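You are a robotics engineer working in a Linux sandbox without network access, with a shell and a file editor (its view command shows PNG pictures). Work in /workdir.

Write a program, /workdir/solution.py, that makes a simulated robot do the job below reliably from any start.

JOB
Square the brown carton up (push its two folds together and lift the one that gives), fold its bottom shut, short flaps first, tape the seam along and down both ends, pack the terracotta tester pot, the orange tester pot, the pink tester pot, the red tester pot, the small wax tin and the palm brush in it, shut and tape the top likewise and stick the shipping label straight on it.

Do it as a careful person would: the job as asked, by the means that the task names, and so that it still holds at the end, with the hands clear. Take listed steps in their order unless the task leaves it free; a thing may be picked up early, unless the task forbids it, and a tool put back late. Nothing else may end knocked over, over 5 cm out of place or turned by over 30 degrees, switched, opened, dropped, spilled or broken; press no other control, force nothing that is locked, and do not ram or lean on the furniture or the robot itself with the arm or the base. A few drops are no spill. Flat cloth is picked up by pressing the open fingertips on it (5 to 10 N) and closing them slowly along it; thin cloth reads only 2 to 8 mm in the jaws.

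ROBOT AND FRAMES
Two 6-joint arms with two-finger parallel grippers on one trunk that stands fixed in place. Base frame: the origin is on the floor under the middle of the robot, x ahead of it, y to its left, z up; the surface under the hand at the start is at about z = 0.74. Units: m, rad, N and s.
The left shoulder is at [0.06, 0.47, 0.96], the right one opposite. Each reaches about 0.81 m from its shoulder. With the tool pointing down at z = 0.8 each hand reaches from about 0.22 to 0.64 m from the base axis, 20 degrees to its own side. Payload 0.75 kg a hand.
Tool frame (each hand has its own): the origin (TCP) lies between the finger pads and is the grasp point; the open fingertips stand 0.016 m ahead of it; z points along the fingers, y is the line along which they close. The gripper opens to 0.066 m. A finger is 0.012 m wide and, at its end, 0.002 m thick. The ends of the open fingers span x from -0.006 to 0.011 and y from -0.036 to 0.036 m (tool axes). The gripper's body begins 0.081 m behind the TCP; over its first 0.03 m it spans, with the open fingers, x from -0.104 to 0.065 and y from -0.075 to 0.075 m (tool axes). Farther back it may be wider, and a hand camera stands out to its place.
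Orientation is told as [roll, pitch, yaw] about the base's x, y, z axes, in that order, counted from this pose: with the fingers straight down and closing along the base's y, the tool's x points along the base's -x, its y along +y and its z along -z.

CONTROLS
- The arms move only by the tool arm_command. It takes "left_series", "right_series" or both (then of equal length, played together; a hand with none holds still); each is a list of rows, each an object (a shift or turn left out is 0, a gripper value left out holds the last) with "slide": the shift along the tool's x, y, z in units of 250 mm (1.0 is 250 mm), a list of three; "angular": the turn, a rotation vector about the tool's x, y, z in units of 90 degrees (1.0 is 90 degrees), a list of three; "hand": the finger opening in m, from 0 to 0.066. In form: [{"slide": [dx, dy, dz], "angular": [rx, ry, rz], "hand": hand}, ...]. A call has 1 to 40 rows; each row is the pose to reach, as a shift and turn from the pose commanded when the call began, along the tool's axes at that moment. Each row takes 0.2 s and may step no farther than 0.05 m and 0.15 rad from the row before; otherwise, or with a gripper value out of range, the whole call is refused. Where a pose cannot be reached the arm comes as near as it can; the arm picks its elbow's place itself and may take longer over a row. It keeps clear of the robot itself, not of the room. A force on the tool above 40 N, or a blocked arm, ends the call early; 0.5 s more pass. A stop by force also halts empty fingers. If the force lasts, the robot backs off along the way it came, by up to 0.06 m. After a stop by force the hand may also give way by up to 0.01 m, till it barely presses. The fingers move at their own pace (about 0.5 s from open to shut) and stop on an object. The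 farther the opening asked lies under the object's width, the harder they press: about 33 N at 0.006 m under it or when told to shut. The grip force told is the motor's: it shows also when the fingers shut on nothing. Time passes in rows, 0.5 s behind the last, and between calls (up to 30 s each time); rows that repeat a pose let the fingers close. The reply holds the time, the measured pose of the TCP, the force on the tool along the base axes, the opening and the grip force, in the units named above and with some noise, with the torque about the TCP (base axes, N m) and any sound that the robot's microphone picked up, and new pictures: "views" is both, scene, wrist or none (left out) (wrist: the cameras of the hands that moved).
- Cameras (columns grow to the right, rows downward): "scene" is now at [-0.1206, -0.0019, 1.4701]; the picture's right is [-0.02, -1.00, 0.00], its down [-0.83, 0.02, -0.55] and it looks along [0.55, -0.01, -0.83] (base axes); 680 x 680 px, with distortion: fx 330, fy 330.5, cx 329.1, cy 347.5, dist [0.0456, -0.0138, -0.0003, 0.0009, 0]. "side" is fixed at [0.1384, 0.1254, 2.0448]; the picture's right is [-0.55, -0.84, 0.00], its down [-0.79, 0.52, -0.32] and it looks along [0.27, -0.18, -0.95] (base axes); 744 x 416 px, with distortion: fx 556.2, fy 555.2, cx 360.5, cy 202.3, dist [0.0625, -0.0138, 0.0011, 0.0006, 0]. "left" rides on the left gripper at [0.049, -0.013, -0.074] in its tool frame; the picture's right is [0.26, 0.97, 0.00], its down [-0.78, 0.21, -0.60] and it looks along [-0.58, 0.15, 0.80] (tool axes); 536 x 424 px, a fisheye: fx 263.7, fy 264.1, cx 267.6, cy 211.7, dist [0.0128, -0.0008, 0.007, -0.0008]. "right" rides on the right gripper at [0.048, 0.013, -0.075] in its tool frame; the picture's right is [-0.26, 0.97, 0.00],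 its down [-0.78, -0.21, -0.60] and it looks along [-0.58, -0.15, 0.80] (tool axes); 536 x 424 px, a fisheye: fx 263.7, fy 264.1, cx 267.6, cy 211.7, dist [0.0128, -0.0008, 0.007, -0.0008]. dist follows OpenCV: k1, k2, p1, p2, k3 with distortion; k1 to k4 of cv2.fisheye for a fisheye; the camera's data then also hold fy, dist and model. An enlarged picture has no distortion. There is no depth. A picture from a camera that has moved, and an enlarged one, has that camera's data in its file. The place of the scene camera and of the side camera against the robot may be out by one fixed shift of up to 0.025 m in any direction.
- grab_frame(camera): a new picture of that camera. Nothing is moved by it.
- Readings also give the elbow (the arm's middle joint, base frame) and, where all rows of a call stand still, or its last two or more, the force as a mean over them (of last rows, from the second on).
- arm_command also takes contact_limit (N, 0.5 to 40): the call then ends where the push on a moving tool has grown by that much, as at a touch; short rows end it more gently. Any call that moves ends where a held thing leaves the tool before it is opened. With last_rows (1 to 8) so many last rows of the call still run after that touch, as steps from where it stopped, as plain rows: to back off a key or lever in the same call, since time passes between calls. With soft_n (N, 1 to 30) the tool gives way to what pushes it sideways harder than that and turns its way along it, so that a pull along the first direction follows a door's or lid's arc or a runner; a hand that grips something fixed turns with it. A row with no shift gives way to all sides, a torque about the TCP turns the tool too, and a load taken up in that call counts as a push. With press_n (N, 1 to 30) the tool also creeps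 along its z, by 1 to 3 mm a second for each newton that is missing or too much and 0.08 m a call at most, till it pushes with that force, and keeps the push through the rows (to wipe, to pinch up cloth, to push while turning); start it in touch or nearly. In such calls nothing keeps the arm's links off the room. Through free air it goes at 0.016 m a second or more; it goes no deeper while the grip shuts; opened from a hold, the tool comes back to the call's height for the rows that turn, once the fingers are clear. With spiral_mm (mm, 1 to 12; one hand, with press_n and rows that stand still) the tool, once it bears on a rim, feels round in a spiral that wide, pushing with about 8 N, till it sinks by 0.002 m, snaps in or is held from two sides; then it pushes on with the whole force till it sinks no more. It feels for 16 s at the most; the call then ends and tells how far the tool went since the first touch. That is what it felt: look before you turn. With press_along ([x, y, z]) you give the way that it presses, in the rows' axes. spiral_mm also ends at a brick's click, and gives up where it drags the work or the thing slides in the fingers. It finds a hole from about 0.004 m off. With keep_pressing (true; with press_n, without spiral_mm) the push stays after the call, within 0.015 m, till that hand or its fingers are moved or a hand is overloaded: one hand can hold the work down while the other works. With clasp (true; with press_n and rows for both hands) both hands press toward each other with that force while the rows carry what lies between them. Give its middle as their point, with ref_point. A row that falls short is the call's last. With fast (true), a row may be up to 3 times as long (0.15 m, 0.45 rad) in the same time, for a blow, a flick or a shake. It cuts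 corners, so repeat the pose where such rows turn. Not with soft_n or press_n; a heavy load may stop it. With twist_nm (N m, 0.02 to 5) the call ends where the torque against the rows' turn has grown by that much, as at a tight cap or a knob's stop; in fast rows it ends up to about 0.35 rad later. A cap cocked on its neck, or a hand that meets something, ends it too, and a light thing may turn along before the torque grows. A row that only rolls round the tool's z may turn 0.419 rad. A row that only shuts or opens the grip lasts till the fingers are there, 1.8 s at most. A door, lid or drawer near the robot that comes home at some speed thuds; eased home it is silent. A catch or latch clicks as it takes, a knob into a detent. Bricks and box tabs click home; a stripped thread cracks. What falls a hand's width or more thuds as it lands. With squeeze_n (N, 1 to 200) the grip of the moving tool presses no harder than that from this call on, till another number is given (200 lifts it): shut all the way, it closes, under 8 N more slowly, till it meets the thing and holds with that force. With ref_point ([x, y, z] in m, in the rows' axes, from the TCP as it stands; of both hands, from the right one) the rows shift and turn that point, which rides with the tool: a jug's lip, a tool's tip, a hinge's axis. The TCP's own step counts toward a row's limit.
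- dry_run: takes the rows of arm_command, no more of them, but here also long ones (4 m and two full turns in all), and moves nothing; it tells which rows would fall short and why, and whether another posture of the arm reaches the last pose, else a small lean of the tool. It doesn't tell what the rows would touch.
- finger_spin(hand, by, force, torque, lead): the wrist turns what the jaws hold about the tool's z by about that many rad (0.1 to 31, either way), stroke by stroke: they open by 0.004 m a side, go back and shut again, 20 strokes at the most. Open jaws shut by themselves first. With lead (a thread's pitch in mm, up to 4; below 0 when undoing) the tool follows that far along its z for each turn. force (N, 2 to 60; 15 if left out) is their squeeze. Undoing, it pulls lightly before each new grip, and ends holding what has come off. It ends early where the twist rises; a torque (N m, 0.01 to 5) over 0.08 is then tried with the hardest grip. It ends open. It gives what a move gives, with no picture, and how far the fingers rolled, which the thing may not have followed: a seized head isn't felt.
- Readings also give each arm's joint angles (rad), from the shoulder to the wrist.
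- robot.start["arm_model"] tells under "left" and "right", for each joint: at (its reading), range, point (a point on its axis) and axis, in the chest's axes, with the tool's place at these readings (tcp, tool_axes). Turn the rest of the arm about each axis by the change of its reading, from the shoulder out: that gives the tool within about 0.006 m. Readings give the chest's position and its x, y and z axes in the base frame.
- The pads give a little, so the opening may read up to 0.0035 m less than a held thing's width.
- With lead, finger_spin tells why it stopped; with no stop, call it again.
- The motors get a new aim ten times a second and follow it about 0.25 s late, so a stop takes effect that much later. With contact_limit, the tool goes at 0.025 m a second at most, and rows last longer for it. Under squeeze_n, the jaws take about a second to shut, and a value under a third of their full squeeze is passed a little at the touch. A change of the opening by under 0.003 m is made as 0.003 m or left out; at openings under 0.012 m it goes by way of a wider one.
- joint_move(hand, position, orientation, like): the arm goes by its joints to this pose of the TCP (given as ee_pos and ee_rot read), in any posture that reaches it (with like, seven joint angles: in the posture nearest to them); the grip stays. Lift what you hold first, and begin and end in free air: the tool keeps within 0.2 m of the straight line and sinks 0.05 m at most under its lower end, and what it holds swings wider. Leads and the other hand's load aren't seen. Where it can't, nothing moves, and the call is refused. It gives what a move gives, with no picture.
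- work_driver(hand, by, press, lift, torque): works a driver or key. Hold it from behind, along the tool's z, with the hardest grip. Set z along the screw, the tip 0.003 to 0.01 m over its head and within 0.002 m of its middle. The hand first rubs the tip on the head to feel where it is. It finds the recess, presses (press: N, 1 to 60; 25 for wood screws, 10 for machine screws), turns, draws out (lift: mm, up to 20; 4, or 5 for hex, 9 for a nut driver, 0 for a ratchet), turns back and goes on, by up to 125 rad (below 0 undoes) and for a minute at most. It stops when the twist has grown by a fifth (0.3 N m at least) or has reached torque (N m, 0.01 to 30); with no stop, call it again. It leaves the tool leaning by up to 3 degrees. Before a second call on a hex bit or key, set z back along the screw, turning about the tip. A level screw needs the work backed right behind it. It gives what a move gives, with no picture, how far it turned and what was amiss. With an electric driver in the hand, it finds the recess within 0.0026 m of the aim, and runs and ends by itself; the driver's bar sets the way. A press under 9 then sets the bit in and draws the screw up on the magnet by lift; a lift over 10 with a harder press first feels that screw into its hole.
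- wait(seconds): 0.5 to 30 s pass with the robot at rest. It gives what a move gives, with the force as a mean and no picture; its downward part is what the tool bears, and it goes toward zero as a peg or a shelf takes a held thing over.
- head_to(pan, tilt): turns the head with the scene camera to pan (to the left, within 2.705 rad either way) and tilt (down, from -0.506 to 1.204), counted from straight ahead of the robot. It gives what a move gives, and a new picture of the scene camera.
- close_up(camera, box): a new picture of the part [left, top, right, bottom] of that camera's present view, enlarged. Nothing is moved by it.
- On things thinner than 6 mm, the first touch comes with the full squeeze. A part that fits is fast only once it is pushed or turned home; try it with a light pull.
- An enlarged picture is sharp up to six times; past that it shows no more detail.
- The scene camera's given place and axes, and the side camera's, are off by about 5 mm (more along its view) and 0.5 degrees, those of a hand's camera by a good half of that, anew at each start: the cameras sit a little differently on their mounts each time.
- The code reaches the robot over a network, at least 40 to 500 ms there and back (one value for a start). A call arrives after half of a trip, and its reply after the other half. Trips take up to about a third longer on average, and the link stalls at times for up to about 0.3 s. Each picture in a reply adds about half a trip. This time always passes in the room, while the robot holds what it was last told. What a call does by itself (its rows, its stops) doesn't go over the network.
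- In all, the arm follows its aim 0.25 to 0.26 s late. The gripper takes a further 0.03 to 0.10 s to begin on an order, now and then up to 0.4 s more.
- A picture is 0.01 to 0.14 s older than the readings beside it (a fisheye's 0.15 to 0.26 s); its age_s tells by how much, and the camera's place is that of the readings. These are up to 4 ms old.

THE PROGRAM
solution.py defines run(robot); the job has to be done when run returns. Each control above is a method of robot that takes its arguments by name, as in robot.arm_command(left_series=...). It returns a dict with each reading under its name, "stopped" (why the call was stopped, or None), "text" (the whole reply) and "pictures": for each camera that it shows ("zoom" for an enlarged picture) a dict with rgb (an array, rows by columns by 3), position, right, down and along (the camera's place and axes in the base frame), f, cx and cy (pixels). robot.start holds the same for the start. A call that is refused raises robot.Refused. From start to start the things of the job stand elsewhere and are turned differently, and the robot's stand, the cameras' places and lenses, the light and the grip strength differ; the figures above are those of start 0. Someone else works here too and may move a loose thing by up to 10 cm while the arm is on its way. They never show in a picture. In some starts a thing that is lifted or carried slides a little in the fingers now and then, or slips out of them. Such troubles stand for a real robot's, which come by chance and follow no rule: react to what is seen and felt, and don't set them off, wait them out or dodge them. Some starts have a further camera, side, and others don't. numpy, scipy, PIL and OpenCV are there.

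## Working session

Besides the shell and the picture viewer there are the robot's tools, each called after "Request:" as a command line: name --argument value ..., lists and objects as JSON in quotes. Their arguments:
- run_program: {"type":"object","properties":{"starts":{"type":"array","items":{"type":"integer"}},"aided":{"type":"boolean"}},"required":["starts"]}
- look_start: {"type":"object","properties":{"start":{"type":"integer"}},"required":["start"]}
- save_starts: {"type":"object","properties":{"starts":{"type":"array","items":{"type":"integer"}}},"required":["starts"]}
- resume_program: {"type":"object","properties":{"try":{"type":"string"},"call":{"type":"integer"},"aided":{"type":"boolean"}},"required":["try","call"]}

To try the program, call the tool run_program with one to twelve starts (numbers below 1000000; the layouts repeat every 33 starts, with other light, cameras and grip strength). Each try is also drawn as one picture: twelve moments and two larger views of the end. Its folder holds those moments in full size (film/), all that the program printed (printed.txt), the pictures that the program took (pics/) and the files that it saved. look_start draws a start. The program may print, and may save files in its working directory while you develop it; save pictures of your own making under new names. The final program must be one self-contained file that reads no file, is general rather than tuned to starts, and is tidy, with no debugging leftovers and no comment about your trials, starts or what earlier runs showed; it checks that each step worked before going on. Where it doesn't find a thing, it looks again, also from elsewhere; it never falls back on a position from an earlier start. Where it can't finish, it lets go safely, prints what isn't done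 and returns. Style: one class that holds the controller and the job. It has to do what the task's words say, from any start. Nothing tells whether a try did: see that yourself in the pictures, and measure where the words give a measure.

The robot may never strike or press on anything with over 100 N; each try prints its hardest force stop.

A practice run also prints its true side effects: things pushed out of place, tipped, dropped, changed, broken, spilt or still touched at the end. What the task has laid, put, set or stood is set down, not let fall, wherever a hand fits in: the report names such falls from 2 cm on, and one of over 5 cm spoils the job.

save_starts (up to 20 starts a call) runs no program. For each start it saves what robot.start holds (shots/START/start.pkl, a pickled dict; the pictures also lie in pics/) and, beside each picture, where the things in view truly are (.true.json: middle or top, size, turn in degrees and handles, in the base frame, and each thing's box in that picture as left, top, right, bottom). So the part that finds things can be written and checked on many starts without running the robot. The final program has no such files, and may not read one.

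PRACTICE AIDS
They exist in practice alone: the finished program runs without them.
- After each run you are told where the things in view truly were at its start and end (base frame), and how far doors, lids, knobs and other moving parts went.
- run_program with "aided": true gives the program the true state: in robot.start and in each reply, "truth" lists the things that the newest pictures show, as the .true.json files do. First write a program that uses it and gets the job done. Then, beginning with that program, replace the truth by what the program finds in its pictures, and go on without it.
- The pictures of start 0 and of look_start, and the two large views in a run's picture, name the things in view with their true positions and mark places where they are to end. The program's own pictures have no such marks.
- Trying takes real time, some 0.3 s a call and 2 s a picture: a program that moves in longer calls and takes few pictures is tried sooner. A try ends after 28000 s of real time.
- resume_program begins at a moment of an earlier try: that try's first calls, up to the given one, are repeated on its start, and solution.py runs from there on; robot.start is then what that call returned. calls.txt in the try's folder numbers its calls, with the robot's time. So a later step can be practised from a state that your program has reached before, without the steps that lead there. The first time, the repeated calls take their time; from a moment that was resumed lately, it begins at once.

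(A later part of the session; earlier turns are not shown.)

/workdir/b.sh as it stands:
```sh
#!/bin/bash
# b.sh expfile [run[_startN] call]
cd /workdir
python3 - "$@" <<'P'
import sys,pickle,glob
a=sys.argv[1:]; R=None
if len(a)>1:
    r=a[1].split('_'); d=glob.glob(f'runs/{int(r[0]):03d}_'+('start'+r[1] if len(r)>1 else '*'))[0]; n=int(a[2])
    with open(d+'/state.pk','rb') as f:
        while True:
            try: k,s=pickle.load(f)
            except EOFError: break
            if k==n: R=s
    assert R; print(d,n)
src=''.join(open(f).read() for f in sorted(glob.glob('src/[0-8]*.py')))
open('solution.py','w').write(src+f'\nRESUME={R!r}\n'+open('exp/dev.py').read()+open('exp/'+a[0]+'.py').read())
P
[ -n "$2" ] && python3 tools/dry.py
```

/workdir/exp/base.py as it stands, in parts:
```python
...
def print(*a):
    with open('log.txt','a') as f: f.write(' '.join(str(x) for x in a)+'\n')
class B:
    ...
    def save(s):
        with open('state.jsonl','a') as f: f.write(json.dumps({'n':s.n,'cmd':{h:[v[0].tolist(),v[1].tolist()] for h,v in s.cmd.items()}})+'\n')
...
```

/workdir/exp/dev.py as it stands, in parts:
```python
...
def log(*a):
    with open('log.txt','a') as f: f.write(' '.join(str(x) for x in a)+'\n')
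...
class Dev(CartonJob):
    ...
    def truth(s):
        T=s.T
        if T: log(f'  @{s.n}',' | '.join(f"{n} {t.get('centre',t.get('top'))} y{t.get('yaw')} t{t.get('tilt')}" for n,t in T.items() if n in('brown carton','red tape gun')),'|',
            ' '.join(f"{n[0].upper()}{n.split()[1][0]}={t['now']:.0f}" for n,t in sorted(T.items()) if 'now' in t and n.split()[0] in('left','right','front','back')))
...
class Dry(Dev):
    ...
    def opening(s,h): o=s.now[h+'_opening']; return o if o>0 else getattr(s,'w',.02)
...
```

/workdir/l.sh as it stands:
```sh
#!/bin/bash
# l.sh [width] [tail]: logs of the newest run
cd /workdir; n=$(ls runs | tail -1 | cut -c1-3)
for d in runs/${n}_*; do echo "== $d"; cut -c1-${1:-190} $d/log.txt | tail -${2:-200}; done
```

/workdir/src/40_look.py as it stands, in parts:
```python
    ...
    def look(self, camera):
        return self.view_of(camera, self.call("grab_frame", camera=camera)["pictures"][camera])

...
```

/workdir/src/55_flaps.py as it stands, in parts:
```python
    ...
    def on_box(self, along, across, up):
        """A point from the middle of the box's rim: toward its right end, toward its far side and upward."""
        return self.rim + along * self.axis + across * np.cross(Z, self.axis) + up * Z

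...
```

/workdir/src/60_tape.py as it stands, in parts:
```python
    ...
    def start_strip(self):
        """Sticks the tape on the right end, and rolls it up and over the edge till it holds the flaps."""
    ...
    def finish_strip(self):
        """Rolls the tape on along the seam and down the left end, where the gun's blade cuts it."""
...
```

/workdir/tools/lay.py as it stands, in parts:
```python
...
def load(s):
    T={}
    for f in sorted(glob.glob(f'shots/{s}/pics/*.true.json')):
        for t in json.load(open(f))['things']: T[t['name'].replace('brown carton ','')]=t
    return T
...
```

Request:
run_program --starts '[0,3,5,6,8,9]' --aided true

```text
start 0: the program ran to its end; ended at 1827 s after 839 calls; force stops 0; side effects: none; picture: runs/089_start0/film.png
truly, at the start (base frame, m): terracotta tester pot middle [0.328, -0.081, 0.766], turned -155.0 degrees; brown carton inside top [0.508, -0.178, 0.823], turned -100.0 degrees; orange tester pot middle [0.449, 0.143, 0.766], turned 113.0 degrees; pink tester pot middle [0.291, -0.003, 0.766], turned -177.0 degrees; red tester pot middle [0.373, 0.012, 0.766], turned 157.0 degrees; small wax tin middle [0.462, 0.035, 0.754], turned -81.0 degrees; palm brush middle [0.319, -0.188, 0.771], turned 37.0 degrees; shipping label middle [0.61, 0.033, 0.815], turned -78.0 degrees; brown carton back bottom flap middle [0.435, -0.327, 0.751], turned to 0.0 degrees (shut 90.0, open 0.0); brown carton left bottom flap middle [0.471, -0.141, 0.748], turned to 0.0 degrees (shut 90.0, open 0.0); brown carton front bottom flap middle [0.462, -0.17, 0.742], turned to 0.0 degrees (shut 90.0, open 0.0); brown carton right bottom flap middle [0.433, -0.357, 0.745], turned to -0.0 degrees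 (shut 90.0, open 0.0); label feeder middle [0.636, 0.038, 0.777], turned -78.0 degrees; brown carton back wall middle [0.525, -0.343, 0.751], turned to 178.0 degrees (shut 90.0, open 0.0); brown carton left wall middle [0.557, -0.156, 0.748], turned to 2.0 degrees (shut 90.0, open 0.0); brown carton back top flap middle [0.615, -0.358, 0.751], turned to 0.0 degrees (shut 90.0, open 0.0)
truly, at the end (base frame, m): brown carton middle [0.464, -0.143, 0.792], turned -60.0 degrees; terracotta tester pot middle [0.434, -0.17, 0.769], turned -142.0 degrees; brown carton inside top [0.393, -0.184, 0.748], turned -60.0 degrees; orange tester pot middle [0.354, -0.216, 0.769], turned -115.0 degrees; pink tester pot middle [0.46, -0.22, 0.773], turned 118.0 degrees; red tester pot middle [0.395, -0.264, 0.773], turned 5.0 degrees; small wax tin middle [0.396, -0.108, 0.761], turned -71.0 degrees; palm brush middle [0.329, -0.156, 0.778], turned 95.0 degrees; shipping label middle [0.362, -0.204, 0.845], turned -152.0 degrees; red tape gun middle [0.493, -0.568, 0.769], turned -10.0 degrees; brown carton right top flap middle [0.429, -0.248, 0.839], turned to 89.9 degrees (shut 90.0, open 0.0); brown carton back top flap middle [0.36, -0.209, 0.843], turned to 90.2 degrees (shut 90.0, open 0.0); brown carton back wall middle [0.325, -0.229, 0.792], turned to 91.4 degrees (shut 90.0, open 0.0); brown carton right wall middle [0.451, -0.282, 0.792], turned to 88.6 degrees (shut 90.0, open 0.0); spindle middle [0.365, -0.865, 0.808], turned -90.0 degrees; brown carton back bottom flap middle [0.36, -0.209, 0.742], turned to 90.0 degrees (shut 90.0, open 0.0)
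truly, parts that move: brown carton back bottom flap turns from 90 (shut) to 0 (open) degrees: 0 at the start, 0 to 90.3 on the way, 90 at the end; brown carton left bottom flap turns from 90 (shut) to 0 (open) degrees: 0 at the start, 0 to 104 on the way, 89.7 at the end; brown carton front bottom flap turns from 90 (shut) to 0 (open) degrees: 0 at the start, 0 to 90.3 on the way, 90 at the end; brown carton right bottom flap turns from 90 (shut) to 0 (open) degrees: -0 at the start, -0 to 101 on the way, 89.7 at the end; brown carton back wall turns from 90 (shut) to 0 (open) degrees: 178 at the start, 45 to 178 on the way, 91.4 at the end; brown carton left wall turns from 90 (shut) to 0 (open) degrees: 2 at the start, 2 to 135 on the way, 88.6 at the end; brown carton back top flap turns from 90 (shut) to 0 (open) degrees: 0 at the start, 0 to 90.3 on the way, 90.2 at the end; brown carton left top flap turns from 90 (shut) to 0 (open) degrees: 0 at the start, 0 to 103 on the way, 89.9 at the end
the pink pot is not where it was; trying again
the tape didn't take on the box; trying again
the tape didn't take on the box; trying again
The carton is packed, taped and labelled.

start 3: the program ran to its end; ended at 1294 s after 611 calls; force stops 2, the hardest at 40 N; side effects: pink tester pot was let fall 4 cm into its place; picture: runs/089_start3/film.png
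truly, at the start (base frame, m): brown carton middle [0.402, -0.207, 0.742], turned -60.0 degrees; terracotta tester pot middle [0.314, 0.043, 0.766], turned -68.0 degrees; brown carton inside top [0.364, -0.229, 0.823], turned -60.0 degrees; orange tester pot middle [0.292, 0.152, 0.766], turned -49.0 degrees; pink tester pot middle [0.423, 0.022, 0.766], turned -81.0 degrees; red tester pot middle [0.39, 0.132, 0.766], turned -46.0 degrees; small wax tin middle [0.497, 0.121, 0.754], turned 28.0 degrees; palm brush middle [0.534, -0.029, 0.771], turned -21.0 degrees; shipping label middle [0.621, 0.074, 0.815], turned -90.0 degrees; brown carton left bottom flap middle [0.311, -0.224, 0.748], turned to 0.0 degrees (shut 90.0, open 0.0); brown carton left wall middle [0.387, -0.181, 0.748], turned to 2.0 degrees (shut 90.0, open 0.0); brown carton front bottom flap middle [0.323, -0.252, 0.742], turned to 0.0 degrees (shut 90.0, open 0.0); brown carton left top flap middle [0.463, -0.137, 0.748], turned to 0.0 degrees (shut 90.0, open 0.0); brown carton back bottom flap middle [0.403, -0.391, 0.751], turned to 0.0 degrees (shut 90.0, open 0.0); brown carton front top flap middle [0.481, -0.161, 0.742], turned to 0.0 degrees (shut 90.0, open 0.0); brown carton back wall middle [0.482, -0.345, 0.751], turned to 178.0 degrees (shut 90.0, open 0.0)
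truly, at the end (base frame, m): brown carton middle [0.45, -0.125, 0.792], turned -40.0 degrees; terracotta tester pot middle [0.437, -0.146, 0.77], turned -81.0 degrees; brown carton inside top [0.398, -0.188, 0.748], turned -40.0 degrees; orange tester pot middle [0.392, -0.201, 0.77], turned 116.0 degrees; pink tester pot middle [0.5, -0.203, 0.773], turned -148.0 degrees; red tester pot middle [0.39, 0.132, 0.766], turned -46.0 degrees; small wax tin middle [0.497, 0.121, 0.754], turned 28.0 degrees; palm brush middle [0.291, -0.383, 0.771], turned 9.0 degrees; shipping label middle [0.621, 0.074, 0.815], turned -90.0 degrees; brown carton back top flap middle [0.35, -0.256, 0.884], turned to -1.1 degrees (shut 90.0, open 0.0); red tape gun middle [0.463, -0.585, 0.769], turned -12.0 degrees; brown carton back wall middle [0.35, -0.255, 0.792], turned to 92.1 degrees (shut 90.0, open 0.0); brown carton right top flap middle [0.487, -0.262, 0.88], turned to -1.4 degrees (shut 90.0, open 0.0); spindle middle [0.365, -0.815, 0.808], turned -90.0 degrees; brown carton right wall middle [0.486, -0.261, 0.792], turned to 87.9 degrees (shut 90.0, open 0.0); brown carton back bottom flap middle [0.376, -0.224, 0.742], turned to 90.1 degrees (shut 90.0, open 0.0)
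truly, parts that move: brown carton left bottom flap turns from 90 (shut) to 0 (open) degrees: 0 at the start, 0 to 103.3 on the way, 89.8 at the end; brown carton left wall turns from 90 (shut) to 0 (open) degrees: 2 at the start, 2 to 134.1 on the way, 87.9 at the end; brown carton front bottom flap turns from 90 (shut) to 0 (open) degrees: 0 at the start, -0.1 to 90.3 on the way, 90.1 at the end; brown carton left top flap turns from 90 (shut) to 0 (open) degrees: 0 at the start, -0.2 to 1.5 on the way, 1.5 at the end; brown carton back bottom flap turns from 90 (shut) to 0 (open) degrees: 0 at the start, 0 to 90.3 on the way, 90.1 at the end; brown carton front top flap turns from 90 (shut) to 0 (open) degrees: 0 at the start, -0.3 to 15.1 on the way, 4.7 at the end; brown carton back wall turns from 90 (shut) to 0 (open) degrees: 178 at the start, 45.9 to 178 on the way, 92.1 at the end; brown carton back top flap turns from 90 (shut) to 0 (open) degrees: 0 at the start, -1.2 to 1.5 on the way, -1.1 at the end
the folds didn't give; trying again
the folds didn't give; trying again
the orange pot is not where it was; trying again
stopped in row 4 (right hand): the force on the tool passed its limit at 40 N (the readings are from after the stop); the commanded pose is now the measured one; trying again
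stopped in row 4 (right hand): the force on the tool passed its limit at 40 N (the readings are from after the stop); the commanded pose is now the measured one; trying again
the pink pot is not where it was; trying again
the pink pot is not where it was; trying again
the pink pot is not where it was; trying again
the pink pot is not where it was; trying again
Stopped, as the pink pot is not where it was. Not done: packing; shutting the top; taping the top; labelling.

start 5: the program ran to its end; ended at 982 s after 456 calls; force stops 0; side effects: none; picture: runs/089_start5/film.png
truly, at the start (base frame, m): brown carton middle [0.415, -0.157, 0.742], turned -89.0 degrees; terracotta tester pot middle [0.312, 0.012, 0.766], turned 170.0 degrees; brown carton inside top [0.371, -0.158, 0.823], turned -89.0 degrees; orange tester pot middle [0.302, 0.126, 0.766], turned -67.0 degrees; pink tester pot middle [0.39, 0.06, 0.766], turned 115.0 degrees; red tester pot middle [0.393, 0.14, 0.766], turned 125.0 degrees; small wax tin middle [0.515, 0.155, 0.754], turned 127.0 degrees; palm brush middle [0.484, 0.015, 0.771], turned -109.0 degrees; shipping label middle [0.63, 0.098, 0.815], turned -81.0 degrees; label feeder middle [0.655, 0.102, 0.777], turned -81.0 degrees; brown carton left bottom flap middle [0.327, -0.129, 0.748], turned to 0.0 degrees (shut 90.0, open 0.0); brown carton front bottom flap middle [0.324, -0.159, 0.742], turned to 0.0 degrees (shut 90.0, open 0.0); brown carton left wall middle [0.414, -0.126, 0.748], turned to 2.0 degrees (shut 90.0, open 0.0); brown carton back bottom flap middle [0.328, -0.319, 0.751], turned to 0.0 degrees (shut 90.0, open 0.0); brown carton left top flap middle [0.502, -0.124, 0.748], turned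 to 0.0 degrees (shut 90.0, open 0.0); brown carton back wall middle [0.419, -0.316, 0.751], turned to 178.0 degrees (shut 90.0, open 0.0)
truly, at the end (base frame, m): brown carton middle [0.321, -0.225, 0.871], turned -58.0 degrees; terracotta tester pot middle [0.595, -0.028, 0.766], turned 122.0 degrees; orange tester pot middle [0.302, 0.126, 0.766], turned -67.0 degrees; pink tester pot middle [0.39, 0.06, 0.766], turned 115.0 degrees; red tester pot middle [0.393, 0.14, 0.766], turned 125.0 degrees; small wax tin middle [0.515, 0.155, 0.754], turned 127.0 degrees; palm brush middle [0.478, 0.067, 0.771], turned -107.0 degrees; shipping label middle [0.63, 0.098, 0.815], turned -81.0 degrees; brown carton right wall middle [0.45, -0.277, 0.871], turned to 89.9 degrees (shut 90.0, open 0.0); brown carton front bottom flap middle [0.348, -0.208, 0.947], turned to 52.1 degrees (shut 90.0, open 0.0); brown carton right bottom flap middle [0.428, -0.242, 0.92], turned to 87.3 degrees (shut 90.0, open 0.0); spindle middle [0.365, -0.815, 0.808], turned -90.0 degrees; brown carton right top flap middle [0.449, -0.277, 0.784], turned to 0.0 degrees (shut 90.0, open 0.0); brown carton front top flap middle [0.322, -0.225, 0.78], turned to 0.7 degrees (shut 90.0, open 0.0); red tape gun middle [0.57, -0.557, 0.769], turned -4.0 degrees; brown carton back bottom flap middle [0.433, -0.156, 0.947], turned to 52.1 degrees (shut 90.0, open 0.0)
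truly, parts that move: brown carton left bottom flap turns from 90 (shut) to 0 (open) degrees: 0 at the start, 0 to 104.9 on the way, 87.3 at the end; brown carton front bottom flap turns from 90 (shut) to 0 (open) degrees: 0 at the start, 0 to 90.3 on the way, 52.1 at the end; brown carton left wall turns from 90 (shut) to 0 (open) degrees: 2 at the start, 2 to 135 on the way, 92.1 at the end; brown carton back bottom flap turns from 90 (shut) to 0 (open) degrees: 0 at the start, 0 to 90.3 on the way, 52.1 at the end; brown carton left top flap turns from 90 (shut) to 0 (open) degrees: 0 at the start, 0 to 0.4 on the way, 0.2 at the end; brown carton back wall turns from 90 (shut) to 0 (open) degrees: 178 at the start, 45 to 178 on the way, 90.1 at the end; brown carton front top flap turns from 90 (shut) to 0 (open) degrees: 0 at the start, 0 to 0.8 on the way, 0.7 at the end; brown carton back top flap turns from 90 (shut) to 0 (open) degrees: 0 at the start, 0 to 0.1 on the way, 0.1 at the end
the tape didn't take on the box; trying again
the tape didn't take on the box; trying again
the tape didn't take on the box; trying again
Stopped, as the tape didn't take on the box. Not done: taping the bottom; packing; shutting the top; taping the top; labelling.

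start 6: the program ran to its end; ended at 1378 s after 640 calls; force stops 0; side effects: none; picture: runs/089_start6/film.png
truly, at the start (base frame, m): brown carton middle [0.378, -0.126, 0.742], turned -78.0 degrees; terracotta tester pot middle [0.315, 0.048, 0.766], turned 80.0 degrees; brown carton inside top [0.334, -0.135, 0.823], turned -78.0 degrees; orange tester pot middle [0.475, 0.074, 0.766], turned -94.0 degrees; pink tester pot middle [0.388, 0.109, 0.766], turned 28.0 degrees; red tester pot middle [0.405, 0.188, 0.766], turned -114.0 degrees; small wax tin middle [0.492, 0.171, 0.754], turned 120.0 degrees; palm brush middle [0.575, 0.195, 0.771], turned -142.0 degrees; shipping label middle [0.58, 0.09, 0.815], turned -91.0 degrees; brown carton left bottom flap middle [0.286, -0.114, 0.748], turned to 0.0 degrees (shut 90.0, open 0.0); brown carton front bottom flap middle [0.288, -0.145, 0.742], turned to 0.0 degrees (shut 90.0, open 0.0); brown carton left wall middle [0.371, -0.096, 0.748], turned to 2.0 degrees (shut 90.0, open 0.0); brown carton back bottom flap middle [0.322, -0.301, 0.751], turned to 0.0 degrees (shut 90.0, open 0.0); brown carton back wall middle [0.411, -0.282, 0.751], turned to 178.0 degrees (shut 90.0, open 0.0); brown carton left top flap middle [0.457, -0.078, 0.748], turned to 0.0 degrees (shut 90.0, open 0.0); brown carton front top flap middle [0.467, -0.106, 0.742], turned to 0.0 degrees (shut 90.0, open 0.0)
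truly, at the end (base frame, m): brown carton middle [0.468, -0.146, 0.792], turned -60.0 degrees; terracotta tester pot middle [0.438, -0.17, 0.769], turned 47.0 degrees; orange tester pot middle [0.362, -0.211, 0.769], turned 23.0 degrees; pink tester pot middle [0.469, -0.223, 0.773], turned -31.0 degrees; red tester pot middle [0.399, -0.264, 0.773], turned 77.0 degrees; small wax tin middle [0.404, -0.113, 0.761], turned 125.0 degrees; palm brush middle [0.332, -0.156, 0.778], turned 0.0 degrees; shipping label middle [0.369, -0.202, 0.845], turned -150.0 degrees; spindle middle [0.365, -0.765, 0.808], turned -90.0 degrees; red tape gun middle [0.505, -0.55, 0.769], turned 1.0 degrees; brown carton right top flap middle [0.434, -0.251, 0.839], turned to 90.0 degrees (shut 90.0, open 0.0); brown carton back top flap middle [0.364, -0.212, 0.843], turned to 90.2 degrees (shut 90.0, open 0.0); brown carton back wall middle [0.329, -0.233, 0.792], turned to 91.9 degrees (shut 90.0, open 0.0); brown carton right wall middle [0.455, -0.286, 0.792], turned to 88.1 degrees (shut 90.0, open 0.0); spindle middle [0.365, -0.825, 0.808], turned -90.0 degrees; brown carton back bottom flap middle [0.364, -0.212, 0.742], turned to 90.0 degrees (shut 90.0, open 0.0)
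truly, parts that move: brown carton left bottom flap turns from 90 (shut) to 0 (open) degrees: 0 at the start, 0 to 104.7 on the way, 89.7 at the end; brown carton front bottom flap turns from 90 (shut) to 0 (open) degrees: 0 at the start, 0 to 90.3 on the way, 90 at the end; brown carton left wall turns from 90 (shut) to 0 (open) degrees: 2 at the start, 2 to 134.4 on the way, 88.1 at the end; brown carton back bottom flap turns from 90 (shut) to 0 (open) degrees: 0 at the start, 0 to 90.3 on the way, 90 at the end; brown carton back wall turns from 90 (shut) to 0 (open) degrees: 178 at the start, 45.6 to 178 on the way, 91.9 at the end; brown carton left top flap turns from 90 (shut) to 0 (open) degrees: 0 at the start, 0 to 103 on the way, 89.9 at the end; brown carton front top flap turns from 90 (shut) to 0 (open) degrees: 0 at the start, -0.1 to 90.3 on the way, 90.2 at the end; brown carton back top flap turns from 90 (shut) to 0 (open) degrees: 0 at the start, -0.2 to 90.3 on the way, 90.2 at the end
The carton is packed, taped and labelled.

start 8: the program ran to its end; ended at 1261 s after 674 calls; force stops 1, the hardest at 42 N; side effects: none; picture: runs/089_start8/film.png
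truly, at the start (base frame, m): brown carton middle [0.423, -0.178, 0.742], turned -87.0 degrees; terracotta tester pot middle [0.357, -0.014, 0.766], turned -96.0 degrees; brown carton inside top [0.379, -0.18, 0.823], turned -87.0 degrees; orange tester pot middle [0.559, 0.05, 0.766], turned -17.0 degrees; pink tester pot middle [0.353, 0.068, 0.766], turned 140.0 degrees; red tester pot middle [0.44, -0.002, 0.766], turned -51.0 degrees; small wax tin middle [0.604, -0.041, 0.754], turned 137.0 degrees; palm brush middle [0.394, 0.152, 0.771], turned -111.0 degrees; shipping label middle [0.662, 0.103, 0.815], turned -77.0 degrees; brown carton left bottom flap middle [0.334, -0.153, 0.748], turned to 0.0 degrees (shut 90.0, open 0.0); brown carton front bottom flap middle [0.332, -0.183, 0.742], turned to 0.0 degrees (shut 90.0, open 0.0); brown carton left wall middle [0.421, -0.148, 0.748], turned to 2.0 degrees (shut 90.0, open 0.0); brown carton back bottom flap middle [0.342, -0.343, 0.751], turned to 0.0 degrees (shut 90.0, open 0.0); brown carton left top flap middle [0.509, -0.143, 0.748], turned to 0.0 degrees (shut 90.0, open 0.0); brown carton back wall middle [0.433, -0.337, 0.751], turned to 178.0 degrees (shut 90.0, open 0.0); brown carton front top flap middle [0.514, -0.172, 0.742], turned to 0.0 degrees (shut 90.0, open 0.0)
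truly, at the end (base frame, m): brown carton middle [0.42, -0.1, 0.792], turned -37.0 degrees; terracotta tester pot middle [0.405, -0.125, 0.77], turned -88.0 degrees; brown carton inside top [0.371, -0.165, 0.748], turned -37.0 degrees; orange tester pot middle [0.345, -0.197, 0.77], turned 125.0 degrees; pink tester pot middle [0.47, -0.167, 0.773], turned 68.0 degrees; red tester pot middle [0.427, -0.2, 0.773], turned 177.0 degrees; small wax tin middle [0.404, -0.124, 0.81], turned 136.0 degrees; palm brush middle [0.416, 0.026, 0.759], turned 38.0 degrees; shipping label middle [0.662, 0.103, 0.815], turned -77.0 degrees; brown carton back top flap middle [0.327, -0.234, 0.884], turned to 1.0 degrees (shut 90.0, open 0.0); red tape gun middle [0.499, -0.514, 0.769], turned 10.0 degrees; brown carton back wall middle [0.327, -0.235, 0.792], turned to 92.1 degrees (shut 90.0, open 0.0); brown carton right top flap middle [0.463, -0.234, 0.88], turned to 0.0 degrees (shut 90.0, open 0.0); spindle middle [0.415, -0.815, 0.808], turned -90.0 degrees; brown carton right wall middle [0.463, -0.234, 0.792], turned to 87.9 degrees (shut 90.0, open 0.0); brown carton back bottom flap middle [0.351, -0.202, 0.742], turned to 90.1 degrees (shut 90.0, open 0.0)
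truly, parts that move: brown carton left bottom flap turns from 90 (shut) to 0 (open) degrees: 0 at the start, 0 to 105 on the way, 89.8 at the end; brown carton front bottom flap turns from 90 (shut) to 0 (open) degrees: 0 at the start, -0.4 to 90.3 on the way, 90.1 at the end; brown carton left wall turns from 90 (shut) to 0 (open) degrees: 2 at the start, 2 to 134.9 on the way, 87.9 at the end; brown carton back bottom flap turns from 90 (shut) to 0 (open) degrees: 0 at the start, 0 to 90.3 on the way, 90.1 at the end; brown carton left top flap turns from 90 (shut) to 0 (open) degrees: 0 at the start, 0 to 0.4 on the way, 0.3 at the end; brown carton back wall turns from 90 (shut) to 0 (open) degrees: 178 at the start, 45.1 to 178 on the way, 92.1 at the end; brown carton front top flap turns from 90 (shut) to 0 (open) degrees: 0 at the start, -12.1 to 5.1 on the way, 1.5 at the end; brown carton back top flap turns from 90 (shut) to 0 (open) degrees: 0 at the start, 0 to 1.3 on the way, 1 at the end
stopped in row 1 (right hand): the held thing left the tool; the commanded pose is now the measured one; trying again
stopped in row 4 (right hand): the held thing left the tool; the commanded pose is now the measured one; trying again
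stopped in row 4 (right hand): the force on the tool passed its limit at 42 N (the readings are from after the stop); the commanded pose is now the measured one; trying again
the palm brush is not where it was; trying again
the palm brush is not where it was; trying again
the palm brush is not where it was; trying again
the palm brush is not where it was; trying again
the palm brush is not where it was; trying again
Stopped, as the palm brush is not where it was. Not done: packing; shutting the top; taping the top; labelling.

start 9: the program ran to its end; ended at 1718 s after 738 calls; force stops 0; side effects: none; picture: runs/089_start9/film.png
truly, at the start (base frame, m): terracotta tester pot middle [0.323, 0.061, 0.766], turned -97.0 degrees; brown carton inside top [0.356, -0.091, 0.823], turned -90.0 degrees; orange tester pot middle [0.298, 0.155, 0.766], turned -130.0 degrees; pink tester pot middle [0.401, 0.088, 0.766], turned 135.0 degrees; red tester pot middle [0.386, 0.173, 0.766], turned -68.0 degrees; small wax tin middle [0.499, 0.183, 0.754], turned -93.0 degrees; palm brush middle [0.518, 0.104, 0.771], turned -68.0 degrees; shipping label middle [0.611, 0.14, 0.815], turned -100.0 degrees; brown carton left bottom flap middle [0.313, -0.061, 0.748], turned to 0.0 degrees (shut 90.0, open 0.0); brown carton front bottom flap middle [0.309, -0.091, 0.742], turned to 0.0 degrees (shut 90.0, open 0.0); brown carton left wall middle [0.4, -0.061, 0.748], turned to 2.0 degrees (shut 90.0, open 0.0); brown carton back bottom flap middle [0.308, -0.251, 0.751], turned to 0.0 degrees (shut 90.0, open 0.0); brown carton back wall middle [0.399, -0.251, 0.751], turned to 178.0 degrees (shut 90.0, open 0.0); brown carton left top flap middle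 [0.488, -0.062, 0.748], turned to 0.0 degrees (shut 90.0, open 0.0); brown carton front top flap middle [0.492, -0.092, 0.742], turned to 0.0 degrees (shut 90.0, open 0.0); brown carton back top flap middle [0.49, -0.252, 0.751], turned to 0.0 degrees (shut 90.0, open 0.0)
truly, at the end (base frame, m): terracotta tester pot middle [0.444, -0.171, 0.769], turned -139.0 degrees; orange tester pot middle [0.367, -0.211, 0.769], turned 28.0 degrees; pink tester pot middle [0.465, -0.221, 0.773], turned 65.0 degrees; red tester pot middle [0.401, -0.263, 0.773], turned 132.0 degrees; small wax tin middle [0.405, -0.114, 0.761], turned -83.0 degrees; palm brush middle [0.338, -0.156, 0.778], turned 8.0 degrees; shipping label middle [0.611, 0.14, 0.815], turned -100.0 degrees; spindle middle [0.365, -0.765, 0.808], turned -90.0 degrees; red tape gun middle [0.519, -0.5, 0.769], turned 0.0 degrees; brown carton right top flap middle [0.437, -0.248, 0.839], turned to 90.0 degrees (shut 90.0, open 0.0); brown carton back top flap middle [0.367, -0.209, 0.843], turned to 90.3 degrees (shut 90.0, open 0.0); brown carton back wall middle [0.332, -0.229, 0.792], turned to 91.7 degrees (shut 90.0, open 0.0); brown carton right wall middle [0.458, -0.283, 0.792], turned to 88.3 degrees (shut 90.0, open 0.0); spindle middle [0.365, -0.825, 0.808], turned -90.0 degrees; brown carton back bottom flap middle [0.367, -0.209, 0.742], turned to 90.0 degrees (shut 90.0, open 0.0); brown carton front top flap middle [0.436, -0.163, 0.843], turned to 90.3 degrees (shut 90.0, open 0.0)
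truly, parts that move: brown carton left bottom flap turns from 90 (shut) to 0 (open) degrees: 0 at the start, 0 to 107.6 on the way, 89.7 at the end; brown carton front bottom flap turns from 90 (shut) to 0 (open) degrees: 0 at the start, 0 to 90.3 on the way, 90.1 at the end; brown carton left wall turns from 90 (shut) to 0 (open) degrees: 2 at the start, 2 to 135 on the way, 88.3 at the end; brown carton back bottom flap turns from 90 (shut) to 0 (open) degrees: 0 at the start, 0 to 90.3 on the way, 90 at the end; brown carton back wall turns from 90 (shut) to 0 (open) degrees: 178 at the start, 45 to 178 on the way, 91.7 at the end; brown carton left top flap turns from 90 (shut) to 0 (open) degrees: 0 at the start, 0 to 102.8 on the way, 90 at the end; brown carton front top flap turns from 90 (shut) to 0 (open) degrees: 0 at the start, -0.4 to 90.3 on the way, 90.3 at the end; brown carton back top flap turns from 90 (shut) to 0 (open) degrees: 0 at the start, 0 to 90.3 on the way, 90.3 at the end
the tape didn't take on the box; trying again
the tape didn't take on the box; trying again
the tape didn't take on the box; trying again
Stopped, as the tape didn't take on the box. Not done: taping the top; labelling.
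```

```bash
cd /workdir; for s in 0 5 9; do echo == $s; grep -E "strip|heard|taped|label|!!| box " runs/089_start$s/log.txt | cut -c1-125 | sed 's/t=[0-9]* real=[0-9]* //' | grep -v "!! pick"; done
```

```text
== 0
  #57 label [ 0.61   0.029 12.393] err 0 -4 0.4
  #287 box [ 0.376 -0.261  0.823] -81.4 q 0.89 skew -5.0 [-15   5  -1  -4] err 5 1 -41 -0.0 n4
  #301 box [ 0.394 -0.188  0.922] -59.4 q 0.84 skew 4.2 [-2 -2  2 -1] err 4 2 0 -0.1 n2
  #326 box [ 0.389 -0.18   0.922] -60.0 q 0.96 skew 3.3 [90 90 90 90] err 0 0 0 0.6 n4
#339 > start_strip
#354 > finish_strip
   #367 heard ['snap']
  #411 box [ 0.449 -0.144  0.823] -71.7 q 0.97 skew -3.3 [ 5  5 -2  0] err 3 -2 0 0.3 n4
  #425 box [ 0.399 -0.191  0.843] -58.7 q 0.97 skew 0.1 [1 6 3 0] err 4 3 0 0.6 n2
  #652 box [ 0.395 -0.185  0.843] -59.5 q 0.97 skew -1.8 [90 90 90 90] err 0 2 0 -0.2 n4
#665 > start_strip
   #671 heard ['rip', 'snap', 'rip']
   #673 heard ['snap', 'rip', 'rip']
#680 !! start_strip: the tape didn't take on the box
   #684 heard ['snap']
#710 > start_strip
#724 !! start_strip: the tape didn't take on the box
#754 > start_strip
#769 > finish_strip
   #780 heard ['rip', 'snap', 'rip']
   #781 heard ['snap']
#810 > stick_label
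  #813 label [ 0.61   0.029 12.551] err 0 -4 0.6
  label q 0.83 yaw -2.1 [ 2 -1] (-152.0, 0, [0.362, -0.204, 0.845]) -59.5
== 5
  #58 label [0.621 0.099 9.519] err -9 1 0.5
  #156 box [ 0.41  -0.271  0.823] -69.6 q 0.94 skew -4.8 [ 3  7  0 -1] err -3 -3 0 0.5 n4
  #170 box [ 0.395 -0.185  0.922] -58.1 q 0.94 skew 3.0 [ 1  6  2 -3] err 0 1 0 0.8 n2
  #195 box [ 0.39  -0.177  0.922] -58.9 q 0.96 skew 2.9 [90 90 90 90] err -6 -2 0 0.4 n4
#208 > start_strip
#221 > finish_strip
   #226 heard ['snap']
  taped 0.0 top
  taped 0.0 -0.1134
  #275 box [ 0.39  -0.183  0.922] -57.6 q 0.95 skew 1.3 [90 90 90 90] err -5 -3 0 1.3 n4
#288 > start_strip
#301 !! start_strip: the tape didn't take on the box
#331 > start_strip
#346 !! start_strip: the tape didn't take on the box
#376 > start_strip
#391 !! start_strip: the tape didn't take on the box
#421 > start_strip
#435 !! start_strip: the tape didn't take on the box
== 9
  #58 label [  0.599   0.138 -10.704] err -12 -2 -0.7
  #140 box [ 0.352 -0.208  0.823] -82.8 q 0.92 skew -4.7 [-8  3 -5 -1] err 0 -8 -27 -0.8 n3
  #154 box [ 0.396 -0.186  0.922] -58.2 q 0.95 skew 2.3 [ 0  7  3 -3] err 0 -4 0 0.4 n2
  #179 box [ 0.389 -0.181  0.922] -61.0 q 0.93 skew 3.6 [90 90 90 90] err -6 -6 0 0.4 n4
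#192 > start_strip
#206 > finish_strip
   #219 heard ['snap']
  #262 box [ 0.458 -0.142  0.823] -73.1 q 0.92 skew -3.3 [ 4  5 -1  0] err -3 -9 0 0.1 n3
  #276 box [ 0.396 -0.189  0.843] -58.9 q 0.95 skew 0.0 [1 5 3 0] err -4 -5 0 0.5 n2
  #555 box [ 0.395 -0.183  0.843] -59.8 q 0.96 skew -4.0 [91 90 90 90] err -8 -4 0 -0.5 n4
#568 > start_strip
   #580 heard ['snap', 'rip']
#582 !! start_strip: the tape didn't take on the box
   #586 heard ['snap']
#612 > start_strip
   #618 heard ['rip', 'snap', 'rip']
   #621 heard ['snap', 'rip']
#627 !! start_strip: the tape didn't take on the box
   #631 heard ['snap']
#657 > start_strip
   #663 heard ['rip', 'snap', 'rip']
   #665 heard ['snap', 'rip', 'rip']
#672 !! start_strip: the tape didn't take on the box
   #676 heard ['snap']
#702 > start_strip
   #708 heard ['rip', 'snap', 'rip']
   #715 heard ['snap', 'rip']
#717 !! start_strip: the tape didn't take on the box
   #725 heard ['snap']
```

```bash
cd /workdir; python3 - <<'P'
import pickle
f=open('runs/089_start5/truth.pk','rb'); k=0
while True:
    try: n,T=pickle.load(f)
    except EOFError: break
    t=T.get('red tape gun')
    if t and n>195 and k<1: print(n,t); k+=1
P
for s in 0 5 9 6; do grep -A3 "take_gun" runs/089_start$s/log.txt | grep -E "confirm" | tr '\n' ' ' | cut -c1-330; echo; done
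cat > exp/e64.py <<'P'
def script(b):
    b.rolling=True; b.watch=(b.on_box(.08,0,.04),.5); b.look('right')
    log(b.opening('right'),b.now['right_grasp_force'])
    try:
        b.start_strip(); b.look('right'); b.finish_strip()
    finally: b.look('right')
P
./b.sh e64 89_5 208
```

```text
203 {'name': 'red tape gun', 'centre': [0.549, -0.532, 0.769], 'size': [0.307, 0.125, 0.058], 'yaw': -2.0, 'tilt': 0, 'foot_top_z': [0.74, 0.798], 'handles': [[0.455, -0.547, 0.769]]}
  #334 confirm [-3 -1] q 0.60 err [ 6 -2]   #660 confirm [-3 -2] q 0.60 err [ 6 -3]   #705 confirm [-4 -1] q 0.61 err [ 6 -2]   #749 confirm [-3 -1] q 0.58 err [ 6 -2] 

  #203 confirm [ 1 -2] q 0.60 err [5 3]   #283 confirm [ 1 -2] q 0.60 err [5 2]   #326 confirm [ 1 -2] q 0.59 err [6 2]   #371 confirm [ 2 -2] q 0.61 err [6 3]   #416 confirm [ 1 -2] q 0.60 err [5 3] 

  #187 confirm [ 1 -3] q 0.60 err [-1  1]   #563 confirm [ 1 -2] q 0.59 err [-1  1]   #607 confirm [ 2 -2] q 0.60 err [-1  2]   #652 confirm [ 2 -1] q 0.59 err [-1  1]   #697 confirm [ 1 -1] q 0.58 err [-1  2] 

  #174 confirm [-2 -1] q 0.61 err [3 2]   #551 confirm [-2 -1] q 0.61 err [4 2] 

runs/089_start5 208
DRY #237: hands 26 mm apart [('left', [-113, -21, -100]), ('right', [27, -57, -51])]
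DRY t=75 ok
```

Request:
resume_program --try "089_start5" --call 208 --aided true

```text
start 5: the program ran to its end; ended at 516 s after 53 calls; force stops 0; side effects: kit gun is still touched; picture: runs/090_start5/film.png
truly, at the start (base frame, m): brown carton middle [0.415, -0.157, 0.742], turned -89.0 degrees; terracotta tester pot middle [0.312, 0.012, 0.766], turned 170.0 degrees; brown carton inside top [0.371, -0.158, 0.823], turned -89.0 degrees; orange tester pot middle [0.302, 0.126, 0.766], turned -67.0 degrees; pink tester pot middle [0.39, 0.06, 0.766], turned 115.0 degrees; red tester pot middle [0.393, 0.14, 0.766], turned 125.0 degrees; small wax tin middle [0.515, 0.155, 0.754], turned 127.0 degrees; palm brush middle [0.484, 0.015, 0.771], turned -109.0 degrees; shipping label middle [0.63, 0.098, 0.815], turned -81.0 degrees; label feeder middle [0.655, 0.102, 0.777], turned -81.0 degrees; brown carton left bottom flap middle [0.327, -0.129, 0.748], turned to 0.0 degrees (shut 90.0, open 0.0); brown carton front bottom flap middle [0.324, -0.159, 0.742], turned to 0.0 degrees (shut 90.0, open 0.0); brown carton left wall middle [0.414, -0.126, 0.748], turned to 2.0 degrees (shut 90.0, open 0.0); brown carton back bottom flap middle [0.328, -0.319, 0.751], turned to 0.0 degrees (shut 90.0, open 0.0); brown carton left top flap middle [0.502, -0.124, 0.748], turned to 0.0 degrees (shut 90.0, open 0.0); brown carton back wall middle [0.419, -0.316, 0.751], turned to 178.0 degrees (shut 90.0, open 0.0)
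truly, at the end (base frame, m): brown carton middle [0.329, -0.23, 0.871], turned -59.0 degrees; terracotta tester pot middle [0.595, -0.028, 0.766], turned 122.0 degrees; brown carton inside top [0.399, -0.188, 0.916], turned -59.0 degrees; orange tester pot middle [0.302, 0.126, 0.766], turned -67.0 degrees; pink tester pot middle [0.39, 0.06, 0.766], turned 115.0 degrees; red tester pot middle [0.393, 0.14, 0.766], turned 125.0 degrees; small wax tin middle [0.515, 0.155, 0.754], turned 127.0 degrees; palm brush middle [0.478, 0.067, 0.771], turned -107.0 degrees; shipping label middle [0.63, 0.098, 0.815], turned -81.0 degrees; red tape gun middle [0.413, -0.218, 1.152], turned -82.0 degrees; brown carton back bottom flap middle [0.431, -0.162, 0.922], turned to 90.0 degrees (shut 90.0, open 0.0); brown carton front bottom flap middle [0.364, -0.209, 0.922], turned to 89.9 degrees (shut 90.0, open 0.0); brown carton left bottom flap middle [0.362, -0.123, 0.918], turned to 89.7 degrees (shut 90.0, open 0.0); brown carton back wall middle [0.466, -0.141, 0.871], turned to 87.7 degrees (shut 90.0, open 0.0); brown carton right wall middle [0.454, -0.281, 0.871], turned to 92.3 degrees (shut 90.0, open 0.0); brown carton left wall middle [0.34, -0.089, 0.871], turned to 92.3 degrees (shut 90.0, open 0.0)
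truly, parts that move: brown carton left bottom flap turns from 90 (shut) to 0 (open) degrees: 0 at the start, 0 to 104.9 on the way, 89.7 at the end; brown carton front bottom flap turns from 90 (shut) to 0 (open) degrees: 0 at the start, 0 to 90.3 on the way, 89.9 at the end; brown carton left wall turns from 90 (shut) to 0 (open) degrees: 2 at the start, 2 to 135 on the way, 92.3 at the end; brown carton back bottom flap turns from 90 (shut) to 0 (open) degrees: 0 at the start, 0 to 90.3 on the way, 90 at the end; brown carton left top flap turns from 90 (shut) to 0 (open) degrees: 0 at the start, 0 to 0.4 on the way, 0.3 at the end; brown carton back wall turns from 90 (shut) to 0 (open) degrees: 178 at the start, 45 to 178 on the way, 87.7 at the end; brown carton front top flap turns from 90 (shut) to 0 (open) degrees: 0 at the start, -4.7 to 1 on the way, -1.6 at the end; brown carton back top flap turns from 90 (shut) to 0 (open) degrees: 0 at the start, 0 to 4.5 on the way, 4.5 at the end
```

```bash
cd /workdir; ./l.sh 150 40 | grep -v "^  @"; ls runs/090_start5/pics | grep png | tr '\n' ' '; python3 tools/m.py last -k zoom -c 6 -s 260
```

```text
== runs/090_start5
0.0218 33.1
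#209 t=440 real=1 > start_strip
    #214 roller [142  -2 -57] true-model [ 5 -1  6] F [2 0 0] box [  3 -80] [90, 90, 90, 90] 0
    #216 roller [140   1 -52] true-model [ 4 -1  5] F [  1   0 -10] box [  3 -80] [90, 90, 90, 90] 0
    #218 roller [127   0 -49] true-model [ 5 -2  5] F [14  7 -7] box [  2 -79] [90, 90, 90, 90] rip 1
    #220 roller [126   3  -1] true-model [ 5 -1  6] F [ 6  0 -9] box [  2 -79] [90, 90, 90, 90] rip 2
    #222 roller [122  -3  20] true-model [ 4 -1  5] F [ 1  0 -9] box [  2 -79] [90, 90, 90, 90] rip 3
    #225 roller [106  -2  21] true-model [ 0 -1  2] F [ 2 -3 -4] box [  2 -79] [90, 90, 90, 90] rip 3
    #227 roller [107  -3  24] true-model [-1 -1  2] F [ 1 -6 -7] box [  2 -79] [90, 90, 90, 90] rip 3
    #229 roller [102  -2  13] true-model [-1 -1  3] F [1 5 9] box [  2 -79] [90, 90, 90, 90] rip 3
    #231 roller [54 -4 13] true-model [-1 -1  3] F [ 3 -5  1] box [  2 -80] [90, 90, 90, 90] rip 3
#232 t=473 real=54 > finish_strip
   #239 heard ['snap']
    #240 roller [-113  -10    1] true-model [-2 -2  7] F [ 9 -5  1] box [  2 -79] [90, 90, 90, 90] snap 4
    #242 roller [-133    0  -11] true-model [-3 -4  0] F [14 -8 -5] box [  2 -79] [90, 90, 90, 90] snap 4
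    #244 roller [-134    0   -8] true-model [-2 -3 -1] F [13 -7 -5] box [  2 -79] [90, 90, 90, 90] snap 4
    #246 roller [-116    3   -2] true-model [-3 -4 -2] F [-19  10  -6] box [  4 -78] [90, 90, 90, 90] snap 4
    #248 roller [-111    2   -2] true-model [-3 -4 -2] F [-19   8  -6] box [ 13 -79] [90, 90, 90, 90] snap 4
    #250 roller [-108    1   -1] true-model [-4 -5 -2] F [-18   8  -4] box [ 13 -78] [90, 90, 90, 90] snap 4
    #252 roller [-102   -3  -45] true-model [-6 -8 -2] F [-4 -2  0] box [ 13 -78] [90, 90, 90, 90] snap 4
    #254 roller [-102    3  -44] true-model [-7 -9  0] F [-14   7  -7] box [ 13 -77] [90, 90, 90, 90] snap 4
    #256 roller [46 -1 81] true-model [-1 -2  1] F [-4  7  0] box [ 13 -77] [90, 90, 90, 4] snap 4
end #261 t=516 real=112
244_right.png 250_zoom.png 252_zoom.png 254_zoom.png 256_zoom.png 258_zoom.png 261_zoom.png 263_zoom.png 265_zoom.png 268_zoom.png 269_right.png 271_zoom.png 275_zoom.png 277_zoom.png 279_zoom.png 281_zoom.png 283_zoom.png 285_zoom.png 288_zoom.png 290_zoom.png 292_zoom.png 294_zoom.png 296_zoom.png 299_right.png runs/090_start5 21
```

View /workdir/tmp/m.png

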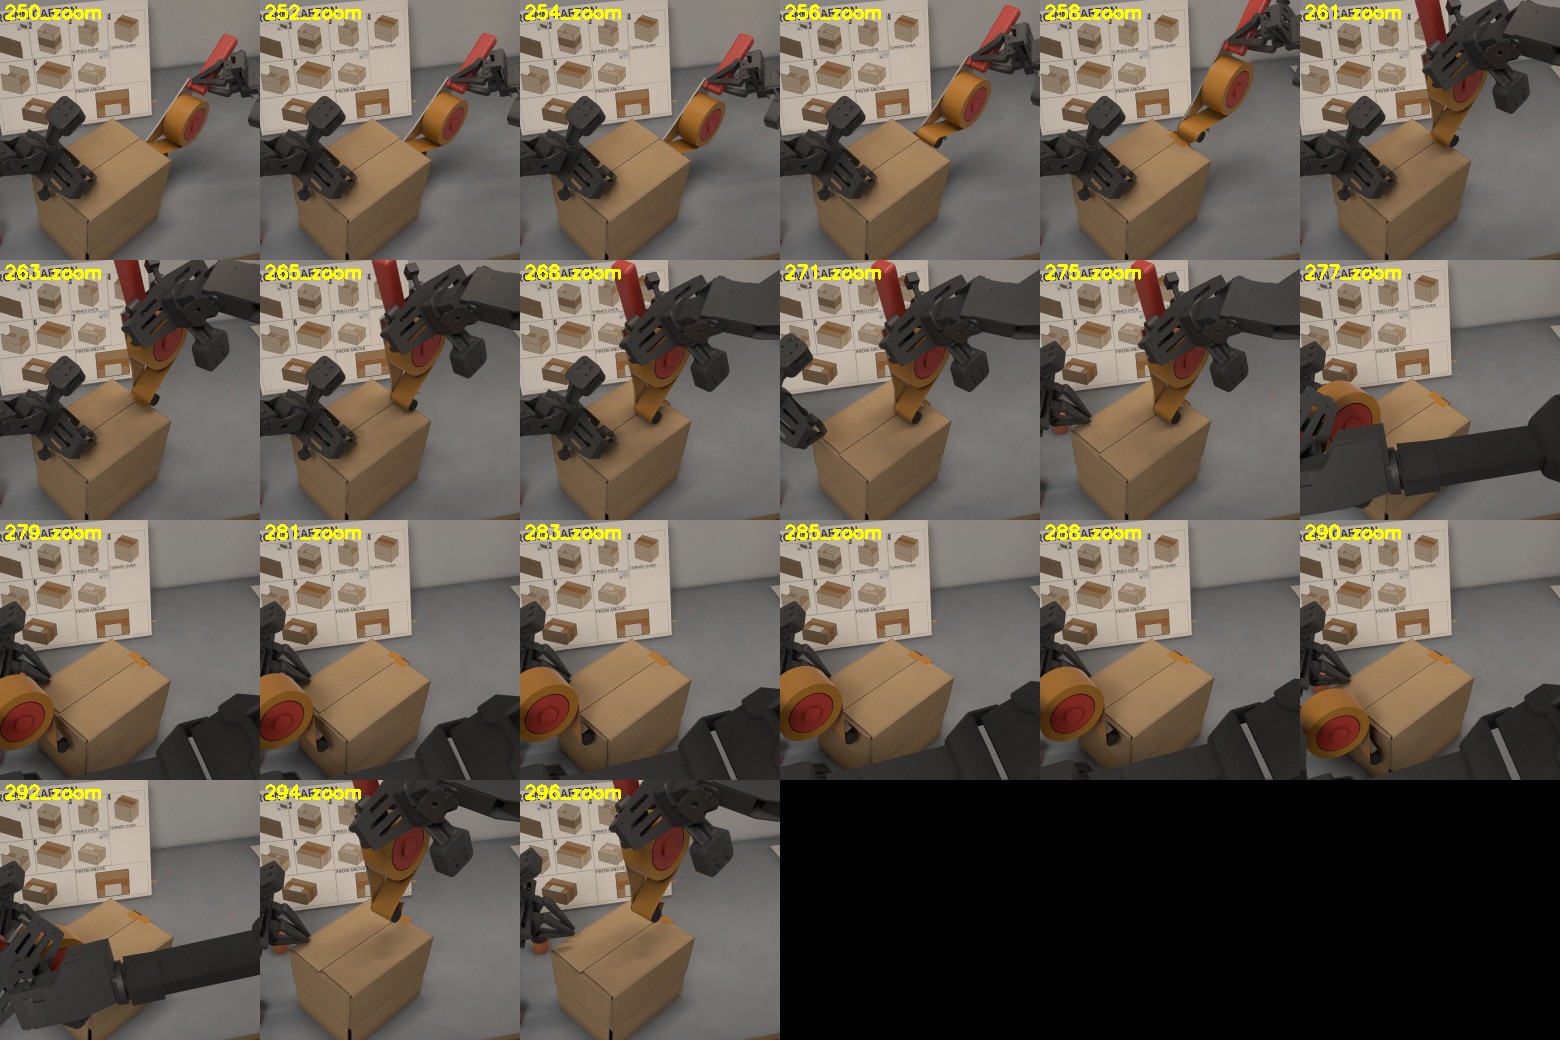

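```bash
cd /workdir; python3 - <<'P'
from PIL import Image
im=Image.new('RGB',(1500,380))
for i,f in enumerate(['244_right','299_right']):
    a=Image.open(f'runs/090_start5/pics/{f}.png').convert('RGB'); im.paste(a.crop((100,0,440,340)).resize((380,380)),(380*i,0))
for i,(f,b) in enumerate([('258_zoom',(380,230,580,430)),('296_zoom',(270,180,470,380))]):
    a=Image.open(f'runs/090_start5/pics/{f}.png').convert('RGB'); im.paste(a.crop(b).resize((370,370),Image.BICUBIC),(760+370*i,0))
im.save('tmp/m.png')
P
```

```text
(no output)
```

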